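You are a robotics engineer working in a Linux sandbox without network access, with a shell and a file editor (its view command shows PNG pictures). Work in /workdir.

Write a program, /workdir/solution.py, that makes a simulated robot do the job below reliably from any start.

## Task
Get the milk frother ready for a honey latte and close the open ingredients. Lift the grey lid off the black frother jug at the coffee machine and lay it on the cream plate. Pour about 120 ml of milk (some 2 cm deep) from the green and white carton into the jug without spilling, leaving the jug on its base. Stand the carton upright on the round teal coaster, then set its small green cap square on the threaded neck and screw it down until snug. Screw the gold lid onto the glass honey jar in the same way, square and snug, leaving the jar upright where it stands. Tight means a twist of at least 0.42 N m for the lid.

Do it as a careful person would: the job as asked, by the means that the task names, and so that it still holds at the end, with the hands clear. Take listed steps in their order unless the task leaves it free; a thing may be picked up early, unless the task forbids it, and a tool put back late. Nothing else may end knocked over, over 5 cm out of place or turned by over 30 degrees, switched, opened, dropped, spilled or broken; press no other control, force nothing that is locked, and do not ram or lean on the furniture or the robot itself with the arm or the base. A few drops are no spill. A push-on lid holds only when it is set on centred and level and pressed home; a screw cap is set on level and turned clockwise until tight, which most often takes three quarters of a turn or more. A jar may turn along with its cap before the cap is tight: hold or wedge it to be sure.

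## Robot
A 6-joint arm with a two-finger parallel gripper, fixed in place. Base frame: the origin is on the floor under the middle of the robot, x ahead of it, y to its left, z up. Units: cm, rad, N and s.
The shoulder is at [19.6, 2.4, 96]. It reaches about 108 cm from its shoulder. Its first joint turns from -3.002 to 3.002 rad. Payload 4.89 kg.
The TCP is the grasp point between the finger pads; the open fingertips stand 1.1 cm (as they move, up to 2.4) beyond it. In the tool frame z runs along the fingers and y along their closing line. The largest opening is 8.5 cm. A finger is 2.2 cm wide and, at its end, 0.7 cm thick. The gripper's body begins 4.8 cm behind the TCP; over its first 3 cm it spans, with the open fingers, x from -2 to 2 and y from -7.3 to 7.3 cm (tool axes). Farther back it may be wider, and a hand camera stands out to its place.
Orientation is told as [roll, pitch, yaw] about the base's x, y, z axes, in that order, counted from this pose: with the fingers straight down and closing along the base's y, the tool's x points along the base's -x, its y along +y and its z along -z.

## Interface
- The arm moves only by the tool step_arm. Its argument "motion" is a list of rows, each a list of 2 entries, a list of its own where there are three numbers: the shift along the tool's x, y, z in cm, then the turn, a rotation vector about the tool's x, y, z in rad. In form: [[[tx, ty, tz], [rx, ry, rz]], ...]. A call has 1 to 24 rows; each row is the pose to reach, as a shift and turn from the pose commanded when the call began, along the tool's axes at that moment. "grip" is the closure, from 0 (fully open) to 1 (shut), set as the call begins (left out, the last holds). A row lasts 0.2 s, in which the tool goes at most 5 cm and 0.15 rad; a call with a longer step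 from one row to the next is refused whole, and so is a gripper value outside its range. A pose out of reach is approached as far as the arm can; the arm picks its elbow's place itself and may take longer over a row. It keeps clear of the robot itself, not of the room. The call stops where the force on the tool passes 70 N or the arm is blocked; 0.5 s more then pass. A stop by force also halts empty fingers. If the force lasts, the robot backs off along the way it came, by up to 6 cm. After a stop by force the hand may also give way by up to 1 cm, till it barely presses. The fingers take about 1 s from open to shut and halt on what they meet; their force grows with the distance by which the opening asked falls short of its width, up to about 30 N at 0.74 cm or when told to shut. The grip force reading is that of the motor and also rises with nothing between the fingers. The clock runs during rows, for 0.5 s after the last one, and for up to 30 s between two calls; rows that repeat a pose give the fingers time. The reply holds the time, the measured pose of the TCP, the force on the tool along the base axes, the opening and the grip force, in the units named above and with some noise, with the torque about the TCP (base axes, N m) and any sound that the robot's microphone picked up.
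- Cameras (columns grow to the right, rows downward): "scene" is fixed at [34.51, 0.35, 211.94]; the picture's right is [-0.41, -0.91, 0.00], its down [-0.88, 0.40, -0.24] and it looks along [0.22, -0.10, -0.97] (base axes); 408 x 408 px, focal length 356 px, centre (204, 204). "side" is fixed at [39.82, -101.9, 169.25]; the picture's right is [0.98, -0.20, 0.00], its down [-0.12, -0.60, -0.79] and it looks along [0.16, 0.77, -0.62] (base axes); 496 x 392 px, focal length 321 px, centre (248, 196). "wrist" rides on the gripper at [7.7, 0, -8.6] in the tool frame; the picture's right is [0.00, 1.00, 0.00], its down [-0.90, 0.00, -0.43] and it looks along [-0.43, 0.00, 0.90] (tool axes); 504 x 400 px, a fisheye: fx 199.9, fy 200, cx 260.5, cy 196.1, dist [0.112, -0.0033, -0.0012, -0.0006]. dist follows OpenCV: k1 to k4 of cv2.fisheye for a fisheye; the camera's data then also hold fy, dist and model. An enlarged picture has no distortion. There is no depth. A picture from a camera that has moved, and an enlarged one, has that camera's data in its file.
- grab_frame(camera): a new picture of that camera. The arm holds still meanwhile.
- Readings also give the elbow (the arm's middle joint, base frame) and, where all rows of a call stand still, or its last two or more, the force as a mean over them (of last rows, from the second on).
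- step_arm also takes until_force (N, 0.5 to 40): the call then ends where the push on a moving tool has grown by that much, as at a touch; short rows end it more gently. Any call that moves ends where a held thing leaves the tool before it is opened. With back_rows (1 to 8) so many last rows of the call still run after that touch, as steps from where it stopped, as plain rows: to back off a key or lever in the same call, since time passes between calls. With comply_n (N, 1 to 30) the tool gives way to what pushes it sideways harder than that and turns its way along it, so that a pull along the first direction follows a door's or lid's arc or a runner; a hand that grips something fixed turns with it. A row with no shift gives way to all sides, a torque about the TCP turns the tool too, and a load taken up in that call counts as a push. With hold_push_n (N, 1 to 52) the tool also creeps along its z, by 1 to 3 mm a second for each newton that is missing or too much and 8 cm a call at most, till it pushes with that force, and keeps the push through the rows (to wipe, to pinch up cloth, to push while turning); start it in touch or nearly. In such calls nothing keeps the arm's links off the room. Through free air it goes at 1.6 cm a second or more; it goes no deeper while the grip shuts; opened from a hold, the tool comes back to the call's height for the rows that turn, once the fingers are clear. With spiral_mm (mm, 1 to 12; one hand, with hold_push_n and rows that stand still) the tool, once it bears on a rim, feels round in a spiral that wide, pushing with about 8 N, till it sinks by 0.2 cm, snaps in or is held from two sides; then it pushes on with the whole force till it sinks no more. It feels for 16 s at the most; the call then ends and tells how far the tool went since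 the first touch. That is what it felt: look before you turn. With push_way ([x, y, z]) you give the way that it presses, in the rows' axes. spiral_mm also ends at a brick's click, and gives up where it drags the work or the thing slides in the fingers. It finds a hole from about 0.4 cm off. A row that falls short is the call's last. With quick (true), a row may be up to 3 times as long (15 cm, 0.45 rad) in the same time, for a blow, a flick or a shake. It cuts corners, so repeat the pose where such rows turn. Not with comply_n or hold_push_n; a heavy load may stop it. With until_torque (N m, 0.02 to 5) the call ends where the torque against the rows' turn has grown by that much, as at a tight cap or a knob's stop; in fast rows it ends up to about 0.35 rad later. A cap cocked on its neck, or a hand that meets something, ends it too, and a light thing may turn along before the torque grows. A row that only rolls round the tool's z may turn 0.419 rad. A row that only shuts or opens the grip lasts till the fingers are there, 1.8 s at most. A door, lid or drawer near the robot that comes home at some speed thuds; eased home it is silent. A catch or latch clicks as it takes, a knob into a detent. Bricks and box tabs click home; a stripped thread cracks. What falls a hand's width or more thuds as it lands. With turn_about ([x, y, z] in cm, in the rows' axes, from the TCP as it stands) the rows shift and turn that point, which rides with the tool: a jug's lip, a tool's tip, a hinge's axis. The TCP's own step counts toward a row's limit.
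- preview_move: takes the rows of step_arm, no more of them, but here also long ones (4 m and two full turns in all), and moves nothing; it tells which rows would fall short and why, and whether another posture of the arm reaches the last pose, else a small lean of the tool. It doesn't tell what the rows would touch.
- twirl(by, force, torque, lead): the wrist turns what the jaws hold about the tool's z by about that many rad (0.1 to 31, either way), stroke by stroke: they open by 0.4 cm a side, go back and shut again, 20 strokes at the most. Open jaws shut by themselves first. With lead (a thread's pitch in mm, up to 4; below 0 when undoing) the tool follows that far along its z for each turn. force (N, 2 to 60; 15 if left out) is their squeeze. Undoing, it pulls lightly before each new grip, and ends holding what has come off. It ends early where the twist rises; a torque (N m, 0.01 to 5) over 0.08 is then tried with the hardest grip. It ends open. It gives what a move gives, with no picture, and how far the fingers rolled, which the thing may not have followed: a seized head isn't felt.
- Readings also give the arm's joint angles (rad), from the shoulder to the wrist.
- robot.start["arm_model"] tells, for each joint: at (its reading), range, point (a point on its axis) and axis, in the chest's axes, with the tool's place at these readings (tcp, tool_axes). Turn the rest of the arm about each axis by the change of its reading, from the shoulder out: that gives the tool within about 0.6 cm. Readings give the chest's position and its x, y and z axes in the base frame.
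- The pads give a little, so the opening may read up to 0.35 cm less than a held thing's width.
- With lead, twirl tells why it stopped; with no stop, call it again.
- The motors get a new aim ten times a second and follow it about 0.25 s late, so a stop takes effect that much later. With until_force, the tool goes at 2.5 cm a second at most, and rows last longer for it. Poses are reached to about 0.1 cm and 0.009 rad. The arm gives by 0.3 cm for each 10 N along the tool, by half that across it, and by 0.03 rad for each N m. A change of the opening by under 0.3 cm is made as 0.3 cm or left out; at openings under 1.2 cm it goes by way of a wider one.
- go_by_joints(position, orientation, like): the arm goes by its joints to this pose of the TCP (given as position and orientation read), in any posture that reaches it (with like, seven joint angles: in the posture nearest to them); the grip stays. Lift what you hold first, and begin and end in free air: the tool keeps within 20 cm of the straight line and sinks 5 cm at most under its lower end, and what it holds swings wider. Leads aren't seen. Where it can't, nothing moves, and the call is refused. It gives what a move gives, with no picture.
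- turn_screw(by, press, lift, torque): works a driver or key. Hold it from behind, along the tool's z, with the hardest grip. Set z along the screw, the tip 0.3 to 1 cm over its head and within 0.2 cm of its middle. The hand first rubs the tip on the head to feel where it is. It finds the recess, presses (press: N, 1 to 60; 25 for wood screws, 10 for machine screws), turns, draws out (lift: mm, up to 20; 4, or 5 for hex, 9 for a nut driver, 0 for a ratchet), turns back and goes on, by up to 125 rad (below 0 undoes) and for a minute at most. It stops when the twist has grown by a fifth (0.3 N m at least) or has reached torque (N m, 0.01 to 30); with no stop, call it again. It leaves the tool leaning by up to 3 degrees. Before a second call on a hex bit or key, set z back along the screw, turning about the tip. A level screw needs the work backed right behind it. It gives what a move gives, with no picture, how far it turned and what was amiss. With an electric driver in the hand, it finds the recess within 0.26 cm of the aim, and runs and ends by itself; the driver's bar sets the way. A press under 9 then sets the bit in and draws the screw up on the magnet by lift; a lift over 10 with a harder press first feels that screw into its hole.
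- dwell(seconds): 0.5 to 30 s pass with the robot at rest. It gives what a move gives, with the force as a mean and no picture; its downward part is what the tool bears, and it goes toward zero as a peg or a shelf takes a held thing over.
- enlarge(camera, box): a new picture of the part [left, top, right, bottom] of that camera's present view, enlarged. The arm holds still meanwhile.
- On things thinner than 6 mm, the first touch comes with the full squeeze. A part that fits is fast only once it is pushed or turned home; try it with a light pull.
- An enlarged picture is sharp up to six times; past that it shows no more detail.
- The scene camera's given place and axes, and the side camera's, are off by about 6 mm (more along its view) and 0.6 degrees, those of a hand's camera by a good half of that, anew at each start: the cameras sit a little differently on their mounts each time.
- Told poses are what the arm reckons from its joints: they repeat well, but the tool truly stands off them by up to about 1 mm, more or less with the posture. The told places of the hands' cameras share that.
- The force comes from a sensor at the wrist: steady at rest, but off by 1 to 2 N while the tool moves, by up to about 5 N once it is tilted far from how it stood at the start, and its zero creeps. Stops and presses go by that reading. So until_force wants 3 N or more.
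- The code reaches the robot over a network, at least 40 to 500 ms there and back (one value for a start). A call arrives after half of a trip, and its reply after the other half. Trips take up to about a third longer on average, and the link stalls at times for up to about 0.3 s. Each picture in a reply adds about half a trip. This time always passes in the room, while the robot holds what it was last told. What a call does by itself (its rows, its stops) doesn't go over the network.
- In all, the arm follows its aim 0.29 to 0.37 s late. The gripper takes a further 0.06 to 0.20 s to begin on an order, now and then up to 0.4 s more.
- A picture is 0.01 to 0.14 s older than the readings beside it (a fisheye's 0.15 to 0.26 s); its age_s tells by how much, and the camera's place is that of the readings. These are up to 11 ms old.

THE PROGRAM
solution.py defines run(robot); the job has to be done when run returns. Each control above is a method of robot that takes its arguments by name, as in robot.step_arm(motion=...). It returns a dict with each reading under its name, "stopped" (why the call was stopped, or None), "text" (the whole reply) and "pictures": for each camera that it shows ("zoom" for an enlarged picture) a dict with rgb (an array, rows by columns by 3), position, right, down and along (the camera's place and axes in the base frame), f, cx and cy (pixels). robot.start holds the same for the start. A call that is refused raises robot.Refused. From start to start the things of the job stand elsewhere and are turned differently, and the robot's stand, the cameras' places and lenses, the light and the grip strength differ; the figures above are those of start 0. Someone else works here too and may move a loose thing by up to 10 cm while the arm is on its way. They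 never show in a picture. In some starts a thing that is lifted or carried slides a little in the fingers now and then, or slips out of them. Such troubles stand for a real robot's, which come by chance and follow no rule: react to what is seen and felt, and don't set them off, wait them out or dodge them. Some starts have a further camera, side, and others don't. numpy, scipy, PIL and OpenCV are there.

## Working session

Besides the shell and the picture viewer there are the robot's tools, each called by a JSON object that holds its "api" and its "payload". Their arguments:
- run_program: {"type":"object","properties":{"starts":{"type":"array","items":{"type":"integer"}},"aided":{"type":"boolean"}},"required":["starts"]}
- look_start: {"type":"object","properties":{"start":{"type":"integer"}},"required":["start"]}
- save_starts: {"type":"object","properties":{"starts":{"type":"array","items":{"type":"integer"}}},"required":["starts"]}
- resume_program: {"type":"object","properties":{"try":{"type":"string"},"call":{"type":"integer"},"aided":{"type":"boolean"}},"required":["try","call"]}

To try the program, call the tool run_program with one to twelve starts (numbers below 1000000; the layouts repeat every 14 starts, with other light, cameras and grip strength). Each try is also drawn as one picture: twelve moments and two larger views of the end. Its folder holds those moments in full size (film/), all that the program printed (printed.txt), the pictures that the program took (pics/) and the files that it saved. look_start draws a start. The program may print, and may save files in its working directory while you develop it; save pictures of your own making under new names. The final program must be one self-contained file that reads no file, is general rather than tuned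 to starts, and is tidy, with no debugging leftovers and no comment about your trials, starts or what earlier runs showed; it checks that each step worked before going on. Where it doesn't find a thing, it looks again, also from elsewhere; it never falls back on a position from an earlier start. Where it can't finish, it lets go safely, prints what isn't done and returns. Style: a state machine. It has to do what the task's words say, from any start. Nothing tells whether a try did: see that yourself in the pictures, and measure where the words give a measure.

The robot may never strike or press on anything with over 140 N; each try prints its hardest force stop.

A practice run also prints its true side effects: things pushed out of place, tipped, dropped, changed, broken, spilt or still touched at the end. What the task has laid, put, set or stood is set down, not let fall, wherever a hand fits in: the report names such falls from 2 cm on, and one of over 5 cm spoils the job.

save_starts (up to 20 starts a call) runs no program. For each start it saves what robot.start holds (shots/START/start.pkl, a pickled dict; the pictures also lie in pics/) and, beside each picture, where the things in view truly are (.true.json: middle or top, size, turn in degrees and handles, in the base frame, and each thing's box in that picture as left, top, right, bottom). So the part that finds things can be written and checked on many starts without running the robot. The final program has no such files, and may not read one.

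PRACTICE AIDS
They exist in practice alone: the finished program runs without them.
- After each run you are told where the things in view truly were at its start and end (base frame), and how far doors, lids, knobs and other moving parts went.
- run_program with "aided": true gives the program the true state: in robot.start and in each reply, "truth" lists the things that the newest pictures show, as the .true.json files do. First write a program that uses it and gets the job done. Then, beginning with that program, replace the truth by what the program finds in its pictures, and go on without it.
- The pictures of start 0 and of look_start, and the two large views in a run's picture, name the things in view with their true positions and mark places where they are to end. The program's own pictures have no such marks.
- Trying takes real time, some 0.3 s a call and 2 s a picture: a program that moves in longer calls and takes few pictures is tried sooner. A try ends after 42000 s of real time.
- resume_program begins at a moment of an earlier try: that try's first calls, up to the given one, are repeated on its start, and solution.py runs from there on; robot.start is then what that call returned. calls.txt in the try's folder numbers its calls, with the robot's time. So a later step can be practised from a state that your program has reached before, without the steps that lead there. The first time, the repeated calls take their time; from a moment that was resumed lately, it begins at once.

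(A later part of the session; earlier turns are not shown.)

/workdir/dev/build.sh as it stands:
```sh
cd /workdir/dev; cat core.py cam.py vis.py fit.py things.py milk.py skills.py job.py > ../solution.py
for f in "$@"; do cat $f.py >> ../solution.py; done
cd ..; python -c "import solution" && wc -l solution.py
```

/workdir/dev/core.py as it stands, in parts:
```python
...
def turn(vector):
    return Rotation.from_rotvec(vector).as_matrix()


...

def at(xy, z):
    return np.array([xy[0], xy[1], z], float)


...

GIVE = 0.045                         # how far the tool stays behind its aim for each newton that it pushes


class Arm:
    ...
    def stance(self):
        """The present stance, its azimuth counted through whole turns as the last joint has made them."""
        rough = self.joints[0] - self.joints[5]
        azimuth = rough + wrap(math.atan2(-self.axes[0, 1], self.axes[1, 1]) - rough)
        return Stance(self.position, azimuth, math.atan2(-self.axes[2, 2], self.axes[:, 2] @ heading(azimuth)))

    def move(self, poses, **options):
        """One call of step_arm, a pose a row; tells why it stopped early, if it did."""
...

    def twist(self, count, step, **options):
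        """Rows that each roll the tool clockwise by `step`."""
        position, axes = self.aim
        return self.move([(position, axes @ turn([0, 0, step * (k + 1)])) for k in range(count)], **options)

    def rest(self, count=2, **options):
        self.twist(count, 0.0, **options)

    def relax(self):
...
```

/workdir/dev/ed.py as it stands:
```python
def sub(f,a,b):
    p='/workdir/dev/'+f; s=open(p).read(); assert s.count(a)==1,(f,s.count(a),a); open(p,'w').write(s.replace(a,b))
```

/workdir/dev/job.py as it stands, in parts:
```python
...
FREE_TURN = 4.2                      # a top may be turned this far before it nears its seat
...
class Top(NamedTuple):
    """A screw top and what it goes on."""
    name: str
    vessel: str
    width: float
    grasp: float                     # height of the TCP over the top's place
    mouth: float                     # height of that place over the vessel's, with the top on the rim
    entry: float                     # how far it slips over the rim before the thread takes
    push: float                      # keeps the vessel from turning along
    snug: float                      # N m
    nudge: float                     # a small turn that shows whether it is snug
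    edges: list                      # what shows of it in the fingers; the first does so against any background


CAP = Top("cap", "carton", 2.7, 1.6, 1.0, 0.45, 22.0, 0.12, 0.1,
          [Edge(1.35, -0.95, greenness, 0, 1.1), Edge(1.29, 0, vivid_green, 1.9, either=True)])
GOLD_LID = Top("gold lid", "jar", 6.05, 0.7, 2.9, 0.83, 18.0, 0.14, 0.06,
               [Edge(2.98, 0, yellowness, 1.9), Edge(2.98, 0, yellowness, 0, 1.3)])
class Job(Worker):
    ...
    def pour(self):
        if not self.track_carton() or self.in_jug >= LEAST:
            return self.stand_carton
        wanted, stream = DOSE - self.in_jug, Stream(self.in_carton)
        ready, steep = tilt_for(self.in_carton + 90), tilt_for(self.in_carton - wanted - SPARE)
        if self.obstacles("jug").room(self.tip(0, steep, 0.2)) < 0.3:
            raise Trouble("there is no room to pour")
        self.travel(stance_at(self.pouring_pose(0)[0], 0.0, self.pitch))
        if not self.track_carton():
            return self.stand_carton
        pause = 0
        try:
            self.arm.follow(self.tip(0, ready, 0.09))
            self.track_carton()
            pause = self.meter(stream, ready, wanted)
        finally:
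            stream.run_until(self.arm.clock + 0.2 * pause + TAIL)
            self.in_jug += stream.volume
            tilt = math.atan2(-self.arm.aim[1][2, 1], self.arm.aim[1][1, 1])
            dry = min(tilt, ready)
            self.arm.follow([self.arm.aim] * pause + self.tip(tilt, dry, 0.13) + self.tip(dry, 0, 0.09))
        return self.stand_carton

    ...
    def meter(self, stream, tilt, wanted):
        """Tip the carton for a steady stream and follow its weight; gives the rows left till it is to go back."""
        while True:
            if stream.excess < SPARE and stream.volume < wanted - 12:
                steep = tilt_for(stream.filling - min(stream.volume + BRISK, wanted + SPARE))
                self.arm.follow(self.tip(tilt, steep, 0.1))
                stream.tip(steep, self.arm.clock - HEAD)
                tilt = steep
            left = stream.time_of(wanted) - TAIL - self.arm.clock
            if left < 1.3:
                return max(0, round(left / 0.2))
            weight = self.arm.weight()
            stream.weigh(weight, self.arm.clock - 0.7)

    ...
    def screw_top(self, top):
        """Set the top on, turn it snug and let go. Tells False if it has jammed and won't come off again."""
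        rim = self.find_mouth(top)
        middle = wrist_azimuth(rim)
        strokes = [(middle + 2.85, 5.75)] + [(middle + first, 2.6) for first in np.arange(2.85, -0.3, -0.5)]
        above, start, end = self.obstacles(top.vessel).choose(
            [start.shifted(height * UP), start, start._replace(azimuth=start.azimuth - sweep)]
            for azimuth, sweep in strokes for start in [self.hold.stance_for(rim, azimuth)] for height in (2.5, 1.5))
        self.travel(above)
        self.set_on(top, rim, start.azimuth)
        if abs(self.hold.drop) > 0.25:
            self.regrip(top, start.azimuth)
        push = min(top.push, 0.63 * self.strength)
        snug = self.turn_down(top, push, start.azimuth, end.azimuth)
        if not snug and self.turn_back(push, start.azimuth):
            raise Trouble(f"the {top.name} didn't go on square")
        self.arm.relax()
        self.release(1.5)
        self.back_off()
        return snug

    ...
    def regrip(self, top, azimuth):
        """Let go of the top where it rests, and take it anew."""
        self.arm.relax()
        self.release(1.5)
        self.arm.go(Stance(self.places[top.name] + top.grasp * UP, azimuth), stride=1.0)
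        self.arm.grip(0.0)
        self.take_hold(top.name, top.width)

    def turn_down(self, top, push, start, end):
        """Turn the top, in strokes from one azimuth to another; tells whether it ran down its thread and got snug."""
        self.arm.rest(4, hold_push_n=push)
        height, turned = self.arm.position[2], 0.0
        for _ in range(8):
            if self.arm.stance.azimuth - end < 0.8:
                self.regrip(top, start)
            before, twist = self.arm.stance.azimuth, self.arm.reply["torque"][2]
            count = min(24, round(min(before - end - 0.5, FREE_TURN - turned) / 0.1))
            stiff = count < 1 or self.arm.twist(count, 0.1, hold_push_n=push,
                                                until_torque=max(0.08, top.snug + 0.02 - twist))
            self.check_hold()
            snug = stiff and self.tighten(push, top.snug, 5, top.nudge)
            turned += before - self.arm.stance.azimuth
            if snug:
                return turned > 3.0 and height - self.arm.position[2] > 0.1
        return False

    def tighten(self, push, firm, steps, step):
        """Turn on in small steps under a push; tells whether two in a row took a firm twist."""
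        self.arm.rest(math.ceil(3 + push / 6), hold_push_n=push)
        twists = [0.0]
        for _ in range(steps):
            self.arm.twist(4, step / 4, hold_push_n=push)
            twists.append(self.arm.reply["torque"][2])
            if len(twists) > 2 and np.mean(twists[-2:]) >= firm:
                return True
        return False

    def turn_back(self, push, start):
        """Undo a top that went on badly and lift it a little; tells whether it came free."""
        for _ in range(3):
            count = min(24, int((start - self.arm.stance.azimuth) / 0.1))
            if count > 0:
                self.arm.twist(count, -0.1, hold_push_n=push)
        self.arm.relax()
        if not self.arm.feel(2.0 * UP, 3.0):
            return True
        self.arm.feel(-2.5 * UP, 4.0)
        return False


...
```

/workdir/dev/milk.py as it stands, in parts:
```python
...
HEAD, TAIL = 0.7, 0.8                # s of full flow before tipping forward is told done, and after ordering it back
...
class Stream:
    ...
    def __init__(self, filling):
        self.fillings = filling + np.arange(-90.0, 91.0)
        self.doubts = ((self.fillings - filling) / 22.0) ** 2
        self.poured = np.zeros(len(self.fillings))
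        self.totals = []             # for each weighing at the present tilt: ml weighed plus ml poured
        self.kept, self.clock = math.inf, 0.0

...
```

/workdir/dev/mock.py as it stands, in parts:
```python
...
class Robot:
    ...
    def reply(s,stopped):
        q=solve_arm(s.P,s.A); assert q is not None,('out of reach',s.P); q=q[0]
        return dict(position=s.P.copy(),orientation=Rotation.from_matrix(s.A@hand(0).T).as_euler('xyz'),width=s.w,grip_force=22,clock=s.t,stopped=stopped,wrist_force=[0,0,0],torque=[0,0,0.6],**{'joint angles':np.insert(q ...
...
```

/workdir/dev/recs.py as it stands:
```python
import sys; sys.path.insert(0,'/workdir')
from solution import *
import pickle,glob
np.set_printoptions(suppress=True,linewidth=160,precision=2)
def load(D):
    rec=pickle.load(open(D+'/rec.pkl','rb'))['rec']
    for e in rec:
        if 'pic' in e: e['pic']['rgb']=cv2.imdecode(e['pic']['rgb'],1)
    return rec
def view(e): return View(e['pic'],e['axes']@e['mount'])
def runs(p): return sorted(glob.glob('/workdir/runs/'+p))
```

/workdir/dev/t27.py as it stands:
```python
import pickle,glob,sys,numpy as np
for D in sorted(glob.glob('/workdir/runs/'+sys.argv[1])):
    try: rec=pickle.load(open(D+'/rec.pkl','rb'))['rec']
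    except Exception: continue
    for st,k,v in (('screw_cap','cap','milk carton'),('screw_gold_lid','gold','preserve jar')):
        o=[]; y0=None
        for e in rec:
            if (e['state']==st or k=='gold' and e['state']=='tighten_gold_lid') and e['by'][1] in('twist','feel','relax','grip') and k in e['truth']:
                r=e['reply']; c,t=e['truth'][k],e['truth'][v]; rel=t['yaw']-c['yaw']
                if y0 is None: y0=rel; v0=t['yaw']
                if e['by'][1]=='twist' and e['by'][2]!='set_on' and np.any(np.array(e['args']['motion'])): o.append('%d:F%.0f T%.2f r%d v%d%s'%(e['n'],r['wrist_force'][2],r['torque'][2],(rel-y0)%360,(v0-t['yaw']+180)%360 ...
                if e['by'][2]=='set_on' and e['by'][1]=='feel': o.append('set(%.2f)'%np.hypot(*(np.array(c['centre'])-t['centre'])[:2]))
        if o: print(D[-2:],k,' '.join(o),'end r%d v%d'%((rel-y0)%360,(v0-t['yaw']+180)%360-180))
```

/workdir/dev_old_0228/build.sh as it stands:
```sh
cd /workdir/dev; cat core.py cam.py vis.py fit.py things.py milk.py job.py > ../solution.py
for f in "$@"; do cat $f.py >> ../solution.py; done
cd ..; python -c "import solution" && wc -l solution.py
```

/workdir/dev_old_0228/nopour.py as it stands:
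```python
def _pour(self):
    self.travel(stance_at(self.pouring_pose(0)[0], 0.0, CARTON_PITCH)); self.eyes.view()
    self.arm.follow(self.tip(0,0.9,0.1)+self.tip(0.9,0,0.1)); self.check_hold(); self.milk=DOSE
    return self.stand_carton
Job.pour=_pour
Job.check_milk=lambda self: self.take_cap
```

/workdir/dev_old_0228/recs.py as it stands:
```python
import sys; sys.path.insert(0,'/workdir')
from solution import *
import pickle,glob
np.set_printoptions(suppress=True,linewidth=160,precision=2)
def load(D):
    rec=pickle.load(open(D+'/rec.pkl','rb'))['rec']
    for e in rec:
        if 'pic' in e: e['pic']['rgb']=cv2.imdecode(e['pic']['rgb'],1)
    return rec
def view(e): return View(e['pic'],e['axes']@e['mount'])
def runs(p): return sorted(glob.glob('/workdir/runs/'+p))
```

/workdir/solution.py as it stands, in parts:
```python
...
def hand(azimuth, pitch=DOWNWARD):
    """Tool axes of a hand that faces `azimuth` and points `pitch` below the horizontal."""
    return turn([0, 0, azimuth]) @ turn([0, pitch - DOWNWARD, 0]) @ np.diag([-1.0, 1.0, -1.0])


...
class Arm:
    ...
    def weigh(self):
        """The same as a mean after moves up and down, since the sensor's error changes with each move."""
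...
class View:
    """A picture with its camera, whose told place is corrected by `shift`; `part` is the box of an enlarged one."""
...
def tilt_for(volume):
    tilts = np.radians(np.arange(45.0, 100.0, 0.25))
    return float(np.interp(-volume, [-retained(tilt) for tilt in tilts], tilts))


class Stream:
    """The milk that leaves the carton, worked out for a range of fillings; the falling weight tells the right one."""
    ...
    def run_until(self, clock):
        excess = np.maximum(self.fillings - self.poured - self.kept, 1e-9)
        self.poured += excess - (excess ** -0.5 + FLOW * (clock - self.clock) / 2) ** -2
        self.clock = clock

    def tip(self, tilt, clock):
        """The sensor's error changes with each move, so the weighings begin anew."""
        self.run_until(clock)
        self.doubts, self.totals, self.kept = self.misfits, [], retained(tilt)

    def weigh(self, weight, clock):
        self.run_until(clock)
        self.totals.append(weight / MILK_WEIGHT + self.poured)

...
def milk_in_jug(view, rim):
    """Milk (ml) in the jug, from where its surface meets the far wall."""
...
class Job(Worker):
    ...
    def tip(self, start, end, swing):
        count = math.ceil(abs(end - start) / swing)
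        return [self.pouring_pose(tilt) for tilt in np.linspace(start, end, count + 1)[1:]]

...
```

```bash
cd /workdir/dev; cat > t38.py <<'E'
# replay the Stream estimator on recorded pours: estimated poured vs level
from recs import *
import solution as S
P=[]
for D in sum((runs(p) for p in sys.argv[1:]),[]):
    rec=pickle.load(open(D+'/rec.pkl','rb'))['rec']; ev=[]; lv=[]; back=None; prev=None
    for e in rec:
        r=e['reply']
        if e['state']=='pour' and 'position' in r and back is None:
            ax=Rotation.from_euler('xyz',r['orientation']).as_matrix()@hand(0); tilt=math.atan2(-ax[2,1],ax[1,1])
            if e['by'][1]=='meter':
                m=np.array(e['args']['motion']); cmd=prev+np.linalg.norm(m[-1,1])
                ev.append(['tip',r['clock'],tilt,len(m),cmd,[]]); V=e['snap']['in_carton']; last=ev[-1]
            elif e['by'][1]=='weight' and e['by'][2]=='meter': ev.append(('w',r['clock'],-r['mean force'][2])); last[5].append(tilt)
            elif ev:
                m=np.array(e['args']['motion']); pause=int(np.argmax(np.abs(m).reshape(len(m),-1).max(1)>1e-6))
                back=ev[-1][1]+0.2*pause; lag=r['clock']-0.5-0.2*len(m)-ev[-1][1]
            prev=tilt
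        if 'pic' in e and e['by'][1]=='check_milk' and len(lv)<2:
            p=dict(e['pic']); p['rgb']=cv2.imdecode(p['rgb'],1); lv.append(milk_in_jug(View(p,e['axes']@e['mount']),e['places']['jug']))
    if ev: P.append(dict(name=D[-2:],ev=ev,back=back,level=np.mean(lv),V=V,lag=lag))
pickle.dump(P,open('pours2.pkl','wb'))
for p in P:
    print(p['name'],[('%.2f'%math.degrees(e[4]),'%.2f'%math.degrees(e[2]),np.degrees(e[5]).round(2).tolist()) for e in p['ev'] if e[0]=='tip'])
E
python t38.py '025_start*' '027_start*'
```

```text
53 [('88.01', '88.52', [88.47, 88.52, 88.52, 88.52, 88.52, 88.52])]
54 [('86.41', '86.47', [86.47, 86.47, 86.47, 86.47])]
55 [('84.78', '84.98', [84.98, 84.98, 85.03, 84.98, 85.03, 85.03])]
56 [('86.71', '86.91', [86.85, 86.85, 86.85])]
57 [('81.55', '81.94', [81.84, 81.94, 81.94])]
58 [('81.70', '82.04', [81.94, 81.94, 81.94])]
59 [('83.51', '83.80', [83.7, 83.7, 83.7, 83.7, 83.7]), ('84.52', '84.58', [])]
60 [('82.33', '82.70', [82.65, 82.65, 82.65, 82.65])]
61 [('84.14', '84.52', [84.47, 84.42, 84.42, 84.42]), ('85.89', '85.83', [85.83])]
62 [('81.73', '82.19', [82.14, 82.14, 82.14, 82.14, 82.14]), ('83.23', '83.06', [83.06])]
63 [('86.30', '86.39', [86.29, 86.29, 86.29, 86.29, 86.29]), ('88.30', '88.62', [88.65, 88.65])]
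64 [('82.34', '82.45', [82.63, 82.63, 82.63, 82.63]), ('85.01', '84.93', [84.93, 84.93, 84.93])]
65 [('83.25', '83.34', [83.34, 83.34, 83.34, 83.34, 83.34])]
66 [('83.62', '83.29', [83.29, 83.29, 83.29, 83.29, 83.29]), ('85.23', '85.62', [85.62])]
```

```bash
cd /workdir/dev; cat > t39.py <<'E'
import sys,pickle,math,numpy as np
sys.path.insert(0,'/workdir')
import solution as S
P=pickle.load(open('pours2.pkl','rb'))
def replay(p,sd=22,shift=0,meas=True,head=.7,flow=.02,noise=3.,tail=.8,show=False,head2=None):
    S.FLOW=flow
    s=S.Stream(p['V']+shift); s.doubts=((s.fillings-p['V']-shift)/sd)**2*(noise/3)**2; out=[]; k=0
    for e in p['ev']:
        if e[0]=='tip':
            steep=S.tilt_for(s.filling-min(s.volume+S.BRISK,120+S.SPARE)); out.append(round(math.degrees(e[2]-steep),2))
            s.tip(e[2],e[1]-(head if k==0 or head2 is None else head2)); k+=1
        else: s.weigh(e[2],e[1]-.7)
    s.run_until(p['back']+tail)
    if show: print(p['name'],out,'dv %.0f est %.0f level %.0f'%(s.filling-p['V'],s.volume,p['level']))
    return s.volume-p['level']
for p in P: replay(p,show=True)
for kw in [{},dict(sd=30),dict(sd=45),dict(sd=15),dict(shift=-10),dict(sd=30,shift=-10),dict(flow=.017),dict(flow=.023),dict(head=.55),dict(sd=30,flow=.017),dict(sd=30,flow=.023),dict(sd=30,head2=.4)]:
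    r=np.array([replay(p,**kw) for p in P]); print(kw,'mean %.1f sd %.1f'%(r.mean(),r.std()),r.round())
E
python t39.py
```

```text
53 [1.56] dv -21 est 133 level 132
54 [1.22] dv 7 est 136 level 145
55 [1.27] dv -13 est 133 level 141
56 [1.35] dv 11 est 136 level 136
57 [1.37] dv 1 est 135 level 144
58 [1.4] dv 16 est 137 level 127
59 [0.17, -0.08] dv -5 est 120 level 113
60 [0.15] dv 23 est 121 level 125
61 [0.23, -0.23] dv -29 est 117 level 120
62 [0.34, -0.41] dv -25 est 113 level 103
63 [-0.03, 0.33] dv -32 est 126 level 129
64 [-0.09, 0.03] dv -52 est 121 level 102
65 [0.13] dv 14 est 120 level 103
66 [-0.36, 0.64] dv -15 est 132 level 129
{} mean 2.3 sd 8.8 [  1.  -9.  -8.  -0. -10.  10.   6.  -3.  -4.  10.  -2.  19.  17.   4.]
{'sd': 30} mean 1.7 sd 8.4 [  1.  -8.  -9.   2. -10.  11.   6.  -2.  -7.   8.  -4.  14.  17.   3.]
{'sd': 45} mean 1.4 sd 8.4 [ -0.  -8.  -9.   2. -10.  13.   6.  -1.  -7.   7.  -6.  11.  17.   3.]
{'sd': 15} mean 3.1 sd 9.9 [  3. -10.  -7.  -2. -10.   7.   7.  -7.  -0.  13.   2.  26.  15.   6.]
{'shift': -10} mean 0.9 sd 8.8 [  1. -10.  -9.  -2. -11.   8.   6.  -5.  -6.   9.  -4.  17.  16.   3.]
{'sd': 30, 'shift': -10} mean 1.1 sd 8.4 [  1.  -9.  -9.  -0. -10.  10.   6.  -3.  -7.   8.  -5.  13.  17.   3.]
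{'flow': 0.017} mean -0.5 sd 8.7 [ -1. -12. -10.  -3. -13.   6.   5.  -6.  -5.   7.  -6.  15.  14.   0.]
{'flow': 0.023} mean 5.0 sd 8.7 [ 4. -5. -5.  4. -7. 13.  9. -1. -3. 13.  1. 21. 19.  7.]
{'head': 0.55} mean -3.0 sd 9.2 [ -5. -15. -14.  -6. -16.   3.   2.  -9.  -8.   6.  -6.  15.  11.  -0.]
{'sd': 30, 'flow': 0.017} mean -0.7 sd 8.5 [ -2. -11. -11.  -2. -12.   9.   5.  -4.  -7.   6.  -7.  12.  15.   0.]
{'sd': 30, 'flow': 0.023} mean 4.3 sd 8.4 [ 3. -5. -5.  5. -7. 14.  9. -0. -5. 11. -1. 16. 20.  6.]
{'sd': 30, 'head2': 0.4} mean 1.0 sd 8.3 [  1.  -8.  -9.   2. -10.  11.   5.  -2.  -8.   7.  -6.  11.  17.   1.]
```

```bash
cd /workdir/dev; python t27.py '027_start*' | cut -c1-700
```

```text
59 cap set(0.10) set(0.00) 168:F21 T0.02 r136 v0 169:F22 T0.03 r238 v1 171:F21 T0.05 r244 v1 172:F20 T0.05 r248 v2 173:F22 T0.11 r253 v3 174:F22 T0.14 r256 v5 end r256 v5
59 gold set(0.00) 206:F18 T0.06 r137 v0 207:F19 T0.07 r241 v0 209:F18 T0.11 r243 v1 210:F18 T0.14 r245 v2 211:F20 T0.23 r248 v3 223:F52 T0.36 r253 v3 224:F50 T0.50 r257 v4 225:F52 T0.54 r260 v7 end r260 v8
60 cap set(0.00) 165:F21 T-0.01 r138 v0 166:F22 T0.00 r240 v1 168:F21 T0.06 r245 v1 169:F23 T0.07 r251 v1 170:F21 T0.12 r255 v2 171:F22 T0.14 r259 v3 end r260 v3
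60 gold set(0.00) 203:F16 T0.06 r136 v1 204:F16 T0.06 r239 v1 206:F18 T0.04 r241 v2 207:F18 T0.12 r244 v2 208:F16 T0.11 r246 v4 209:F17 T0.13 r247 v6 210:F18 T0.02 r247 v9 212:F18 T0.21 r248 v11 213:F18 T0.20 r249 v14 225:F53 T0.42 r253 v15 226:F52 T0.49 r258 v15 227:F52 T0.56 r260 v18 end r260 v19
61 cap set(0.10) 169:F18 T0.04 r136 v1 170:F20 T0.03 r238 v1 172:F20 T0.06 r243 v1 173:F21 T0.09 r249 v1 174:F20 T0.15 r254 v1 end r254 v1
61 gold set(0.10) set(0.00) 211:F18 T0.08 r131 v6 212:F16 T0.09 r234 v6 214:F18 T0.08 r238 v6 215:F18 T0.08 r241 v6 216:F16 T0.18 r244 v6 217:F16 T0.25 r248 v6 229:F52 T0.42 r252 v7 230:F51 T0.53 r257 v8 231:F53 T0.63 r260 v10 end r260 v11
62 cap set(0.10) 168:F16 T0.03 r135 v0 169:F14 T0.02 r237 v0 171:F16 T0.04 r243 v0 172:F16 T0.09 r248 v0 173:F16 T0.13 r253 v0 174:F16 T0.18 r257 v1 end r258 v1
62 gold set(0.10) 206:F16 T0.07 r133 v4 207:F16 T0.08 r233 v8 209:F16 T0.08 r237 v8 210:F16 T0.07 r241 v8 211:F16 T0.18 r244 v8 212:F16 T0.19 r246 v10 224:F51 T0.34 r250 v11 225:F52 T0.53 r255 v11 226:F52 T0.55 r259 v13 end r258 v14
63 cap set(0.00) 168:F17 T0.03 r134 v4 169:F17 T0.04 r235 v7 171:F17 T0.04 r241 v8 172:F18 T0.06 r245 v10 173:F18 T0.07 r248 v13 174:F17 T0.11 r249 v17 175:F18 T0.07 r250 v22 177:F18 T0.09 r250 v28 178:F18 T0.11 r250 v34 179:F17 T0.14 r254 v36 end r253 v36
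63 gold set(0.00) 216:F17 T0.09 r122 v16 217:F18 T0.08 r217 v24 219:F18 T0.06 r219 v25 220:F17 T0.07 r223 v25 221:F18 T0.09 r226 v25 222:F17 T0.09 r229 v26 223:F17 T0.10 r232 v26 225:F17 T0.07 r235 v27 226:F17 T0.07 r237 v28 227:F19 T0.08 r240 v28 228:F18 T0.09 r242 v30 229:F18 T0.10 r243 v33 231:F17 T0.08 r243 v36 232:F18 T0.11 r244 v39 233:F19 T0.12 r244 v42 234:F17 T0.12 r244 v45 235:F18 T0.18 r245 v48 247:F52 T0.33 r250 v48 248:F52 T0.52 r256 v48 249:F53 T0.59 r259 v50 end r259 v50
64 cap set(0.00) 171:F20 T0.03 r136 v1 172:F22 T0.00 r238 v1 174:F21 T0.07 r243 v1 175:F23 T0.10 r249 v1 176:F23 T0.13 r253 v2 177:F21 T0.18 r257 v3 end r258 v3
64 gold set(0.00) 209:F17 T0.08 r133 v4 210:F16 T0.07 r236 v4 212:F19 T0.07 r240 v4 213:F19 T0.09 r243 v4 214:F17 T0.17 r245 v6 215:F19 T0.23 r247 v7 227:F51 T0.37 r252 v7 228:F53 T0.53 r258 v7 229:F53 T0.63 r260 v10 end r260 v11
65 cap set(0.00) 166:F19 T0.02 r136 v0 167:F18 T0.02 r237 v2 169:F20 T0.03 r243 v2 170:F20 T0.09 r248 v3 171:F20 T0.12 r254 v3 172:F20 T0.17 r258 v4 end r258 v5
65 gold set(0.00) 204:F17 T0.05 r136 v2 205:F17 T0.05 r237 v4 207:F16 T0.03 r240 v4 208:F19 T0.11 r244 v4 209:F17 T0.17 r246 v5 221:F50 T0.37 r251 v5 222:F53 T0.50 r257 v5 223:F53 T0.57 r260 v7 end r260 v8
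66 cap set(0.10) 169:F16 T0.02 r137 v0 170:F16 T0.02 r240 v0 172:F16 T0.07 r245 v0 173:F16 T0.12 r250 v1 174:F16 T0.11 r253 v3 175:F16 T0.19 r256 v6 end r256 v6
66 gold set(0.10) 207:F15 T0.06 r135 v3 208:F16 T0.06 r237 v3 210:F17 T0.06 r241 v3 211:F15 T0.17 r244 v3 212:F15 T0.18 r246 v5 224:F53 T0.35 r251 v6 225:F51 T0.48 r256 v6 226:F51 T0.56 r259 v8 end r260 v8
```

```bash
cd /workdir/dev; cat > t40.py <<'E'
import pickle,glob,sys,numpy as np
for D in sorted(glob.glob('/workdir/runs/'+sys.argv[1])):
    rec=pickle.load(open(D+'/rec.pkl','rb'))['rec']
    for st,k,v in (('screw_cap','cap','milk carton'),('screw_gold_lid','gold','preserve jar')):
        on=False
        for e in rec:
            r=e['reply']
            if e['state']==st and 'set_on' in e['by']: on=True
            if e['state']==st and on and 'position' in r and k in e['truth'] and e['call']=='step_arm':
                c,t=e['truth'][k],e['truth'][v]
                print(D[-2:],k,e['n'],e['by'][1:3],len(e['args']['motion']),'F',r['wrist_force'],'T',r['torque'],'tcp',np.round(r['position'],2),'o',r['orientation'],'ves',t['centre'][:2],t['tilt'],t['yaw'],'top',c['centre'],c['tilt'],'w',r['width'])
E
python t40.py '027_start63' | cut -c1-260
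```

```text
63 cap 163 ['go', 'set_on'] 5 F [0.5, -0.3, 0.5] T [0.03, 0.07, 0.01] tcp [ 46.7  -41.24 118.99] o [-0.002, 0.005, 1.824] ves [46.7, -41.2] 0 135.0 top [46.7, -41.2, 117.0] 0 w 2.68
63 cap 164 ['feel', 'set_on'] 19 F [0.6, 0.3, 1.2] T [0.03, -0.02, 0.02] tcp [ 46.69 -41.22 117.67] o [-0.004, 0.005, 1.824] ves [46.7, -41.1] 0 135.0 top [46.7, -41.1, 115.7] 0 w 2.68
63 cap 165 ['twist', 'set_on'] 4 F [0.2, 1.8, 8.8] T [0.13, -0.12, 0.05] tcp [ 46.73 -41.31 117.66] o [-0.004, 0.002, 1.825] ves [46.7, -41.2] 0 135.0 top [46.7, -41.2, 115.7] 0 w 2.68
63 cap 167 ['twist', 'turn_down'] 4 F [0.9, 2.5, 17.4] T [0.06, 0.04, 0.06] tcp [ 46.7  -41.27 117.64] o [-0.002, 0.005, 1.826] ves [46.7, -41.2] 0 134.0 top [46.7, -41.2, 115.7] 0 w 2.68
63 cap 168 ['twist', 'turn_down'] 24 F [1.0, 2.8, 17.3] T [0.1, 0.04, 0.03] tcp [ 46.71 -41.24 117.5 ] o [-0.001, -0.007, -0.569] ves [46.8, -41.3] 0 131.0 top [46.8, -41.3, 115.6] 0 w 2.68
63 cap 169 ['twist', 'turn_down'] 18 F [3.4, 0.1, 16.8] T [-0.01, 0.02, 0.04] tcp [ 46.8  -41.31 117.41] o [0.007, -0.005, -2.368] ves [46.8, -41.4] 1 128.0 top [46.7, -41.4, 115.5] 1 w 2.68
63 cap 170 ['twist', 'tighten'] 6 F [2.4, -0.1, 17.7] T [0.06, 0.17, 0.03] tcp [ 46.78 -41.36 117.4 ] o [0.005, -0.003, -2.378] ves [46.8, -41.4] 1 128.0 top [46.7, -41.5, 115.5] 1 w 2.68
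63 cap 171 ['twist', 'tighten'] 4 F [2.6, -0.1, 17.3] T [-0.03, 0.21, 0.04] tcp [ 46.8  -41.36 117.39] o [0.009, -0.002, -2.473] ves [46.8, -41.5] 0 127.0 top [46.7, -41.5, 115.5] 1 w 2.68
63 cap 172 ['twist', 'tighten'] 4 F [2.4, -0.3, 17.7] T [-0.02, 0.16, 0.06] tcp [ 46.79 -41.34 117.38] o [0.009, -0.002, -2.572] ves [46.8, -41.5] 0 125.0 top [46.7, -41.5, 115.4] 1 w 2.68
63 cap 173 ['twist', 'tighten'] 4 F [1.6, -1.7, 17.9] T [0.02, 0.05, 0.07] tcp [ 46.76 -41.43 117.37] o [0.007, -0.002, -2.672] ves [46.7, -41.6] 1 122.0 top [46.6, -41.5, 115.4] 1 w 2.68
63 cap 174 ['twist', 'tighten'] 4 F [-0.9, -2.4, 17.3] T [-0.04, 0.15, 0.11] tcp [ 46.67 -41.44 117.35] o [0.009, 0.0, -2.773] ves [46.6, -41.6] 0 118.0 top [46.6, -41.5, 115.4] 0 w 2.68
63 cap 175 ['twist', 'tighten'] 4 F [-2.6, 0.3, 17.5] T [0.01, 0.25, 0.07] tcp [ 46.63 -41.4  117.35] o [0.005, -0.002, -2.871] ves [46.4, -41.5] 0 113.0 top [46.5, -41.5, 115.4] 0 w 2.68
63 cap 176 ['twist', 'tighten'] 6 F [-2.3, 0.5, 16.9] T [0.0, 0.19, 0.03] tcp [ 46.65 -41.39 117.35] o [0.005, 0.0, -2.873] ves [46.4, -41.5] 0 112.0 top [46.5, -41.5, 115.4] 0 w 2.68
63 cap 177 ['twist', 'tighten'] 4 F [-1.5, 2.7, 17.5] T [0.21, 0.15, 0.09] tcp [ 46.68 -41.27 117.34] o [0.003, 0.004, -2.969] ves [46.5, -41.3] 0 107.0 top [46.5, -41.3, 115.4] 0 w 2.68
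63 cap 178 ['twist', 'tighten'] 4 F [2.4, 1.7, 17.6] T [0.07, -0.03, 0.11] tcp [ 46.8  -41.29 117.35] o [0.004, 0.007, -3.068] ves [46.7, -41.3] 0 101.0 top [46.7, -41.3, 115.4] 0 w 2.68
63 cap 179 ['twist', 'tighten'] 4 F [2.2, -0.2, 16.7] T [-0.05, -0.1, 0.14] tcp [ 46.79 -41.38 117.31] o [0.01, 0.005, 3.115] ves [46.7, -41.4] 0 99.0 top [46.7, -41.4, 115.4] 0 w 2.68
63 cap 180 ['relax', 'screw_top'] 2 F [1.1, -1.1, 0.7] T [-0.34, -0.09, 0.03] tcp [ 46.73 -41.32 117.34] o [0.009, 0.004, 3.11] ves [46.6, -41.4] 0 99.0 top [46.6, -41.4, 115.4] 0 w 2.68
63 cap 181 ['grip', 'release'] 2 F [0.1, 0.3, 0.2] T [-0.02, 0.0, 0.03] tcp [ 46.75 -41.34 117.34] o [0.007, 0.002, 3.11] ves [46.6, -41.4] 0 99.0 top [46.6, -41.4, 115.4] 0 w 4.2
63 cap 182 ['shift', 'back_off'] 9 F [0.1, 0.3, 0.3] T [-0.01, 0.0, 0.02] tcp [ 46.8  -41.27 125.32] o [-0.004, -0.003, 3.11] ves [46.6, -41.4] 0 99.0 top [46.6, -41.4, 115.4] 0 w 4.2
63 gold 206 ['go', 'set_on'] 6 F [0.0, -0.1, 0.6] T [0.03, -0.03, 0.03] tcp [ 62.84 -19.51 103.83] o [-0.002, -0.009, 2.299] ves [62.9, -19.6] 0 -128.0 top [62.9, -19.6, 102.9] 0 w 6.01
63 gold 207 ['feel', 'set_on'] 19 F [-0.7, 1.2, 1.1] T [-0.12, -0.02, 0.02] tcp [ 62.78 -19.53 102.13] o [-0.002, -0.007, 2.299] ves [62.8, -19.6] 0 -128.0 top [62.8, -19.6, 101.2] 0 w 6.01
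63 gold 208 ['twist', 'set_on'] 4 F [-1.1, 1.6, 9.4] T [-0.13, 0.0, 0.02] tcp [ 62.77 -19.52 102.12] o [-0.003, -0.005, 2.299] ves [62.8, -19.6] 0 -128.0 top [62.8, -19.6, 101.2] 0 w 6.01
63 gold 210 ['relax', 'regrip'] 2 F [-0.1, 0.3, 0.5] T [-0.08, -0.1, 0.01] tcp [ 62.77 -19.52 102.12] o [-0.003, -0.005, 2.299] ves [62.8, -19.6] 0 -128.0 top [62.8, -19.6, 101.2] 0 w 6.01
63 gold 211 ['grip', 'release'] 2 F [0.0, 0.3, 0.2] T [-0.02, 0.0, 0.04] tcp [ 62.78 -19.52 102.12] o [-0.003, -0.005, 2.299] ves [62.6, -19.7] 0 -128.0 top [62.6, -19.7, 101.2] 0 w 7.51
63 gold 212 ['go', 'regrip'] 4 F [0.4, 0.2, 0.1] T [-0.02, 0.04, 0.03] tcp [ 62.91 -19.6  102.73] o [0.003, -0.002, 2.29] ves [62.6, -19.7] 0 -128.0 top [62.6, -19.7, 101.2] 0 w 7.51
63 gold 213 ['grip', 'regrip'] 2 F [-0.2, -1.0, 2.8] T [0.0, 0.07, 0.03] tcp [ 62.84 -19.63 102.79] o [0.005, 0.0, 2.29] ves [62.7, -19.6] 1 -128.0 top [62.7, -19.6, 101.2] 1 w 6.01
63 gold 215 ['twist', 'turn_down'] 4 F [-3.3, -2.2, 17.9] T [0.06, 0.16, 0.05] tcp [ 62.79 -19.66 102.77] o [0.003, 0.002, 2.29] ves [62.6, -19.6] 1 -128.0 top [62.7, -19.6, 101.2] 1 w 6.01
63 gold 216 ['twist', 'turn_down'] 24 F [-0.2, 6.4, 17.3] T [0.07, -0.02, 0.09] tcp [ 62.98 -19.43 102.56] o [0.002, 0.0, -0.105] ves [63.1, -19.4] 0 -144.0 top [63.1, -19.5, 101.1] 0 w 6.04
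63 gold 217 ['twist', 'turn_down'] 18 F [5.6, 0.6, 17.5] T [-0.09, -0.02, 0.08] tcp [ 63.1  -19.59 102.46] o [0.007, 0.0, -1.908] ves [63.1, -19.8] 1 -152.0 top [63.1, -19.8, 101.0] 1 w 6.01
63 gold 218 ['twist', 'tighten'] 6 F [5.2, 0.9, 17.6] T [-0.12, 0.09, 0.07] tcp [ 63.09 -19.6  102.44] o [0.007, -0.002, -1.909] ves [63.1, -19.8] 1 -153.0 top [63.1, -19.8, 101.0] 1 w 6.01
63 gold 219 ['twist', 'tighten'] 4 F [5.6, 0.8, 17.7] T [-0.07, 0.04, 0.06] tcp [ 63.08 -19.6  102.44] o [0.009, 0.0, -1.967] ves [63.1, -19.8] 1 -153.0 top [63.0, -19.8, 101.0] 1 w 6.01
63 gold 220 ['twist', 'tighten'] 4 F [6.4, 0.4, 16.8] T [-0.08, -0.05, 0.07] tcp [ 63.1  -19.63 102.42] o [0.005, -0.002, -2.028] ves [63.1, -19.8] 1 -153.0 top [63.1, -19.8, 101.0] 1 w 6.01
63 gold 221 ['twist', 'tighten'] 4 F [5.5, 0.4, 18.4] T [0.03, 0.14, 0.09] tcp [ 63.09 -19.63 102.42] o [0.007, -0.004, -2.089] ves [63.1, -19.8] 1 -153.0 top [63.0, -19.8, 101.0] 1 w 6.01
63 gold 222 ['twist', 'tighten'] 4 F [5.0, -1.1, 17.1] T [-0.11, 0.02, 0.09] tcp [ 63.08 -19.64 102.41] o [0.009, -0.002, -2.147] ves [63.1, -19.8] 1 -154.0 top [63.0, -19.8, 101.0] 1 w 6.01
63 gold 223 ['twist', 'tighten'] 4 F [5.0, -2.3, 16.6] T [-0.15, 0.08, 0.1] tcp [ 63.08 -19.67 102.41] o [0.009, 0.0, -2.208] ves [63.1, -19.8] 1 -154.0 top [63.0, -19.8, 101.0] 1 w 6.01
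63 gold 224 ['twist', 'tighten'] 6 F [5.4, -2.2, 18.9] T [-0.05, 0.13, 0.08] tcp [ 63.1  -19.68 102.39] o [0.009, 0.002, -2.208] ves [63.1, -19.8] 1 -154.0 top [63.0, -19.8, 101.0] 1 w 6.01
63 gold 225 ['twist', 'tighten'] 4 F [4.9, -1.4, 17.4] T [-0.08, -0.01, 0.07] tcp [ 63.1  -19.67 102.39] o [0.009, -0.002, -2.269] ves [63.1, -19.8] 1 -155.0 top [63.0, -19.8, 101.0] 1 w 6.01
63 gold 226 ['twist', 'tighten'] 4 F [6.4, -1.7, 17.3] T [-0.17, -0.07, 0.07] tcp [ 63.05 -19.7  102.38] o [0.012, -0.002, -2.33] ves [63.0, -19.9] 1 -156.0 top [63.0, -19.8, 101.0] 1 w 6.01
63 gold 227 ['twist', 'tighten'] 4 F [5.8, -2.3, 18.9] T [-0.13, 0.16, 0.08] tcp [ 63.1  -19.72 102.34] o [0.009, 0.002, -2.384] ves [63.1, -19.9] 1 -156.0 top [63.0, -19.8, 101.0] 1 w 6.01
63 gold 228 ['twist', 'tighten'] 4 F [4.3, -4.6, 17.6] T [-0.06, 0.1, 0.09] tcp [ 63.02 -19.77 102.35] o [0.01, -0.002, -2.447] ves [63.0, -19.9] 1 -158.0 top [62.9, -19.9, 101.0] 1 w 6.01
63 gold 229 ['twist', 'tighten'] 4 F [3.9, -4.8, 17.6] T [-0.17, 0.17, 0.1] tcp [ 62.95 -19.8  102.35] o [0.01, -0.002, -2.51] ves [62.9, -20.0] 1 -161.0 top [62.9, -19.9, 101.0] 1 w 6.01
63 gold 230 ['twist', 'tighten'] 6 F [3.5, -4.9, 17.3] T [-0.19, 0.16, 0.08] tcp [ 62.94 -19.81 102.35] o [0.01, -0.002, -2.51] ves [62.9, -20.0] 1 -161.0 top [62.9, -19.9, 101.0] 1 w 6.04
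63 gold 231 ['twist', 'tighten'] 4 F [-0.7, -5.4, 17.0] T [-0.13, 0.2, 0.08] tcp [ 62.84 -19.82 102.33] o [0.003, -0.002, -2.569] ves [62.8, -19.9] 0 -164.0 top [62.8, -19.9, 100.9] 0 w 6.04
63 gold 232 ['twist', 'tighten'] 4 F [-3.4, -3.7, 17.7] T [0.15, 0.24, 0.11] tcp [ 62.83 -19.76 102.31] o [0.004, -0.006, -2.627] ves [62.7, -19.9] 0 -167.0 top [62.7, -19.8, 100.9] 0 w 6.04
63 gold 233 ['twist', 'tighten'] 4 F [-5.5, -0.2, 18.6] T [0.0, 0.16, 0.12] tcp [ 62.73 -19.67 102.31] o [0.001, -0.002, -2.688] ves [62.6, -19.8] 0 -170.0 top [62.6, -19.7, 100.9] 0 w 6.01
63 gold 234 ['twist', 'tighten'] 4 F [-3.9, 1.3, 16.6] T [0.12, 0.12, 0.12] tcp [ 62.79 -19.58 102.29] o [0.003, -0.001, -2.743] ves [62.7, -19.6] 0 -173.0 top [62.7, -19.6, 100.9] 0 w 6.04
63 gold 235 ['twist', 'tighten'] 4 F [-2.6, 3.8, 18.5] T [0.08, 0.15, 0.18] tcp [ 62.88 -19.51 102.28] o [0.0, 0.0, -2.802] ves [62.8, -19.6] 0 -176.0 top [62.8, -19.6, 100.9] 0 w 6.04
63 gold 236 ['relax', 'screw_top'] 2 F [1.2, 1.4, 1.1] T [0.07, -0.04, 0.04] tcp [ 62.87 -19.55 102.29] o [-0.002, 0.002, -2.808] ves [62.8, -19.6] 0 -176.0 top [62.7, -19.6, 100.9] 0 w 6.04
63 gold 237 ['grip', 'release'] 2 F [-0.1, -0.1, 0.4] T [0.01, -0.02, 0.03] tcp [ 62.87 -19.56 102.29] o [-0.002, 0.002, -2.81] ves [62.8, -19.6] 0 -176.0 top [62.8, -19.6, 100.9] 0 w 7.51
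63 gold 238 ['shift', 'back_off'] 9 F [0.3, 0.2, 0.1] T [-0.02, 0.04, 0.0] tcp [ 62.94 -19.66 110.37] o [-0.002, 0.002, -2.819] ves [62.8, -19.6] 0 -176.0 top [62.8, -19.6, 100.9] 0 w 7.51
```

```bash
cd /workdir; rm -rf dev_old_0800; cp -r dev dev_old_0800; cd dev; python - <<'E'
from ed import sub
sub('core.py','''GIVE = 0.045                         # how far the tool stays behind its aim for each newton that it pushes
''','''GIVE = 0.045                         # how far the tool stays behind its aim for each newton that it pushes
YIELD = 0.02                         # how far it is led aside for each newton of side force, when screwing
''')
sub('core.py','''    def twist(self, count, step, **options):
        """Rows that each roll the tool clockwise by `step`."""
        position, axes = self.aim
        return self.move([(position, axes @ turn([0, 0, step * (k + 1)])) for k in range(count)], **options)

    def rest(self, count=2, **options):
        self.twist(count, 0.0, **options)
''','''    def twist(self, count, step, push, **options):
        """Roll clockwise by `step` a row under a push, yielding to a side force that would tip what is turned on."""
        position, axes = self.aim[0] + YIELD * at(self.reply["wrist_force"], 0.0), self.aim[1]
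        poses = [(position, axes @ turn([0, 0, step * (k + 1)])) for k in range(count)]
        return self.move(poses, hold_push_n=push, **options)

    def rest(self, count=2, **options):
        self.move([self.aim] * count, **options)
''')
sub('core.py','''def at(xy, z):''','''def roll_of(axes):
    """How far a hand that faces ahead is rolled to the left."""
    return math.atan2(-axes[2, 1], axes[1, 1])


def at(xy, z):''')
sub('job.py','''            tilt = math.atan2(-self.arm.aim[1][2, 1], self.arm.aim[1][1, 1])
''','''            tilt = roll_of(self.arm.aim[1])
''')
sub('job.py','''stream.tip(steep, self.arm.clock - HEAD)''','''stream.tip(roll_of(self.arm.axes), self.arm.clock - HEAD)''')
sub('milk.py','''/ 22.0) ** 2''','''/ 28.0) ** 2''')
sub('milk.py','''np.arange(-90.0, 91.0)''','''np.arange(-110.0, 111.0)''')
sub('job.py','''    nudge: float                     # a small turn that shows whether it is snug
''','''    nudge: float                     # a small turn that shows whether it is snug
    last: float                      # the turn that it gets once it is
''')
sub('job.py','''22.0, 0.12, 0.1,''','''22.0, 0.12, 0.1, 0.2,''')
sub('job.py','''18.0, 0.14, 0.06,''','''18.0, 0.14, 0.06, 0.0,''')
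sub('job.py','''        if not snug and self.turn_back(push, start.azimuth):
''','''        if snug:
            self.arm.twist(8, top.last / 8, push)
        elif self.turn_back(push, start.azimuth):
''')
sub('job.py','''        for _ in range(8):
            if self.arm.stance.azimuth - end < 0.8:
                self.regrip(top, start)
            before, twist = self.arm.stance.azimuth, self.arm.reply["torque"][2]
            count = min(24, round(min(before - end - 0.5, FREE_TURN - turned) / 0.1))
            stiff = count < 1 or self.arm.twist(count, 0.1, hold_push_n=push,
                                                until_torque=max(0.08, top.snug + 0.02 - twist))
''','''        for _ in range(14):
            if self.arm.stance.azimuth - end < 0.9:
                self.regrip(top, start)
            before, twist = self.arm.stance.azimuth, self.arm.reply["torque"][2]
            count = min(7, round(min(before - end - 0.7, FREE_TURN - turned) / 0.1))
            stiff = count < 1 or self.arm.twist(count, 0.1, push, until_torque=max(0.08, top.snug + 0.02 - twist))
''')
sub('job.py','''self.arm.twist(4, step / 4, hold_push_n=push)''','''self.arm.twist(4, step / 4, push)''')
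sub('job.py','''        for _ in range(3):
            count = min(24, int((start - self.arm.stance.azimuth) / 0.1))
            if count > 0:
                self.arm.twist(count, -0.1, hold_push_n=push)
''','''        for _ in range(9):
            count = min(7, int((start - self.arm.stance.azimuth) / 0.1))
            if count > 0:
                self.arm.twist(count, -0.1, push)
''')
E
grep -n "twist(" *.py | grep -v "^[etx][0-9]"; python - <<'E'
import pickle,glob,numpy as np
for D in sorted(glob.glob('/workdir/runs/02[2357]_start*')):
    try: rec=pickle.load(open(D+'/rec.pkl','rb'))['rec']
    except Exception: continue
    print(D[-2:],[e['reply']['wrist_force'][:2] for e in rec if e['by'][1:3] in(['go','set_on'],['shift','back_off']) and e['state'] in('screw_cap','screw_gold_lid','tighten_gold_lid')])
E
```

```text
core.py:336:    def twist(self, count, step, push, **options):
job.py:379:            self.arm.twist(8, top.last / 8, push)
job.py:434:            stiff = count < 1 or self.arm.twist(count, 0.1, push, until_torque=max(0.08, top.snug + 0.02 - twist))
job.py:447:            self.arm.twist(4, step / 4, push)
job.py:458:                self.arm.twist(count, -0.1, push)
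47 [[0.3, 0.3], [0.4, 0.3], [0.7, -0.1], [0.2, 0.1], [0.0, 0.2]]
48 [[-0.1, -1.2], [0.3, -0.8], [0.3, -0.7], [-0.1, -1.4], [-0.2, -1.4], [0.2, -0.7], [0.0, -1.5]]
49 [[-0.4, 0.0], [-0.2, -0.1], [-0.1, 0.5], [-0.7, 0.3], [-0.5, -0.2]]
50 [[1.3, -0.4], [0.7, -0.1], [0.2, 0.1], [0.8, 0.4], [0.5, -0.4]]
51 [[0.1, -0.2], [-0.1, -0.1], [-0.2, 0.0], [-0.1, 0.4], [-0.5, -0.1]]
52 [[-1.1, 0.3], [-0.7, 0.3], [-1.0, 0.2], [-0.9, -0.3], [-0.8, -0.3]]
53 [[-0.4, 0.2], [-0.1, 0.0], [-0.2, 0.8], [-0.2, 0.4], [-0.3, 0.7]]
54 [[-0.8, -0.6], [-0.5, -0.5], [-1.1, -0.3], [-1.2, -0.3], [-1.3, 0.7]]
55 [[0.0, 0.0], [-0.1, 0.1], [0.0, -0.2], [0.2, -0.2], [0.4, -0.2]]
56 [[0.5, -0.3], [0.1, -0.2], [0.1, -0.1], [-0.1, 0.0], [0.0, -0.3]]
57 [[0.2, -0.2], [0.8, 0.6], [1.3, 0.9]]
58 [[-0.4, 1.1], [0.0, -0.1], [0.4, 0.5], [0.2, 0.7], [-0.1, 0.8]]
59 [[0.2, 0.6], [-0.2, 0.8], [0.4, 0.6], [0.1, 1.0], [-1.0, 0.5], [0.6, 0.6]]
60 [[-0.1, 0.0], [-0.1, 0.5], [0.2, -0.3], [0.5, -0.6], [0.6, 0.6]]
61 [[0.3, -0.8], [0.7, -1.1], [-0.5, -0.7], [0.0, -1.7], [-0.1, -1.3], [-0.4, -1.0]]
62 [[0.0, -0.3], [-0.1, -0.2], [0.4, 0.0], [0.0, -0.1], [-0.1, 0.0]]
63 [[0.5, -0.3], [0.1, 0.3], [0.0, -0.1], [0.3, 0.2], [0.3, 0.4]]
64 [[-0.5, -0.7], [0.1, -0.6], [0.7, -0.6], [-0.1, 0.2], [-0.4, -0.3]]
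65 [[0.6, -0.1], [0.5, -0.4], [0.7, -0.1], [0.9, -0.2], [0.3, -0.4]]
66 [[0.0, 0.1], [-0.1, 0.4], [-0.1, 0.2], [-0.1, 0.1], [0.3, 0.4]]
```

```bash
cd /workdir; cat dev/nopour.py; sh dev/build.sh nopour debug
```

```text
Job.meter=lambda self,stream,tilt,wanted: (setattr(self,"in_jug",120.0),0)[1]
def tilt_for(volume): return 0.95-volume*1e-4
def milk_in_jug(view,rim): return 120.0
1616 solution.py
```

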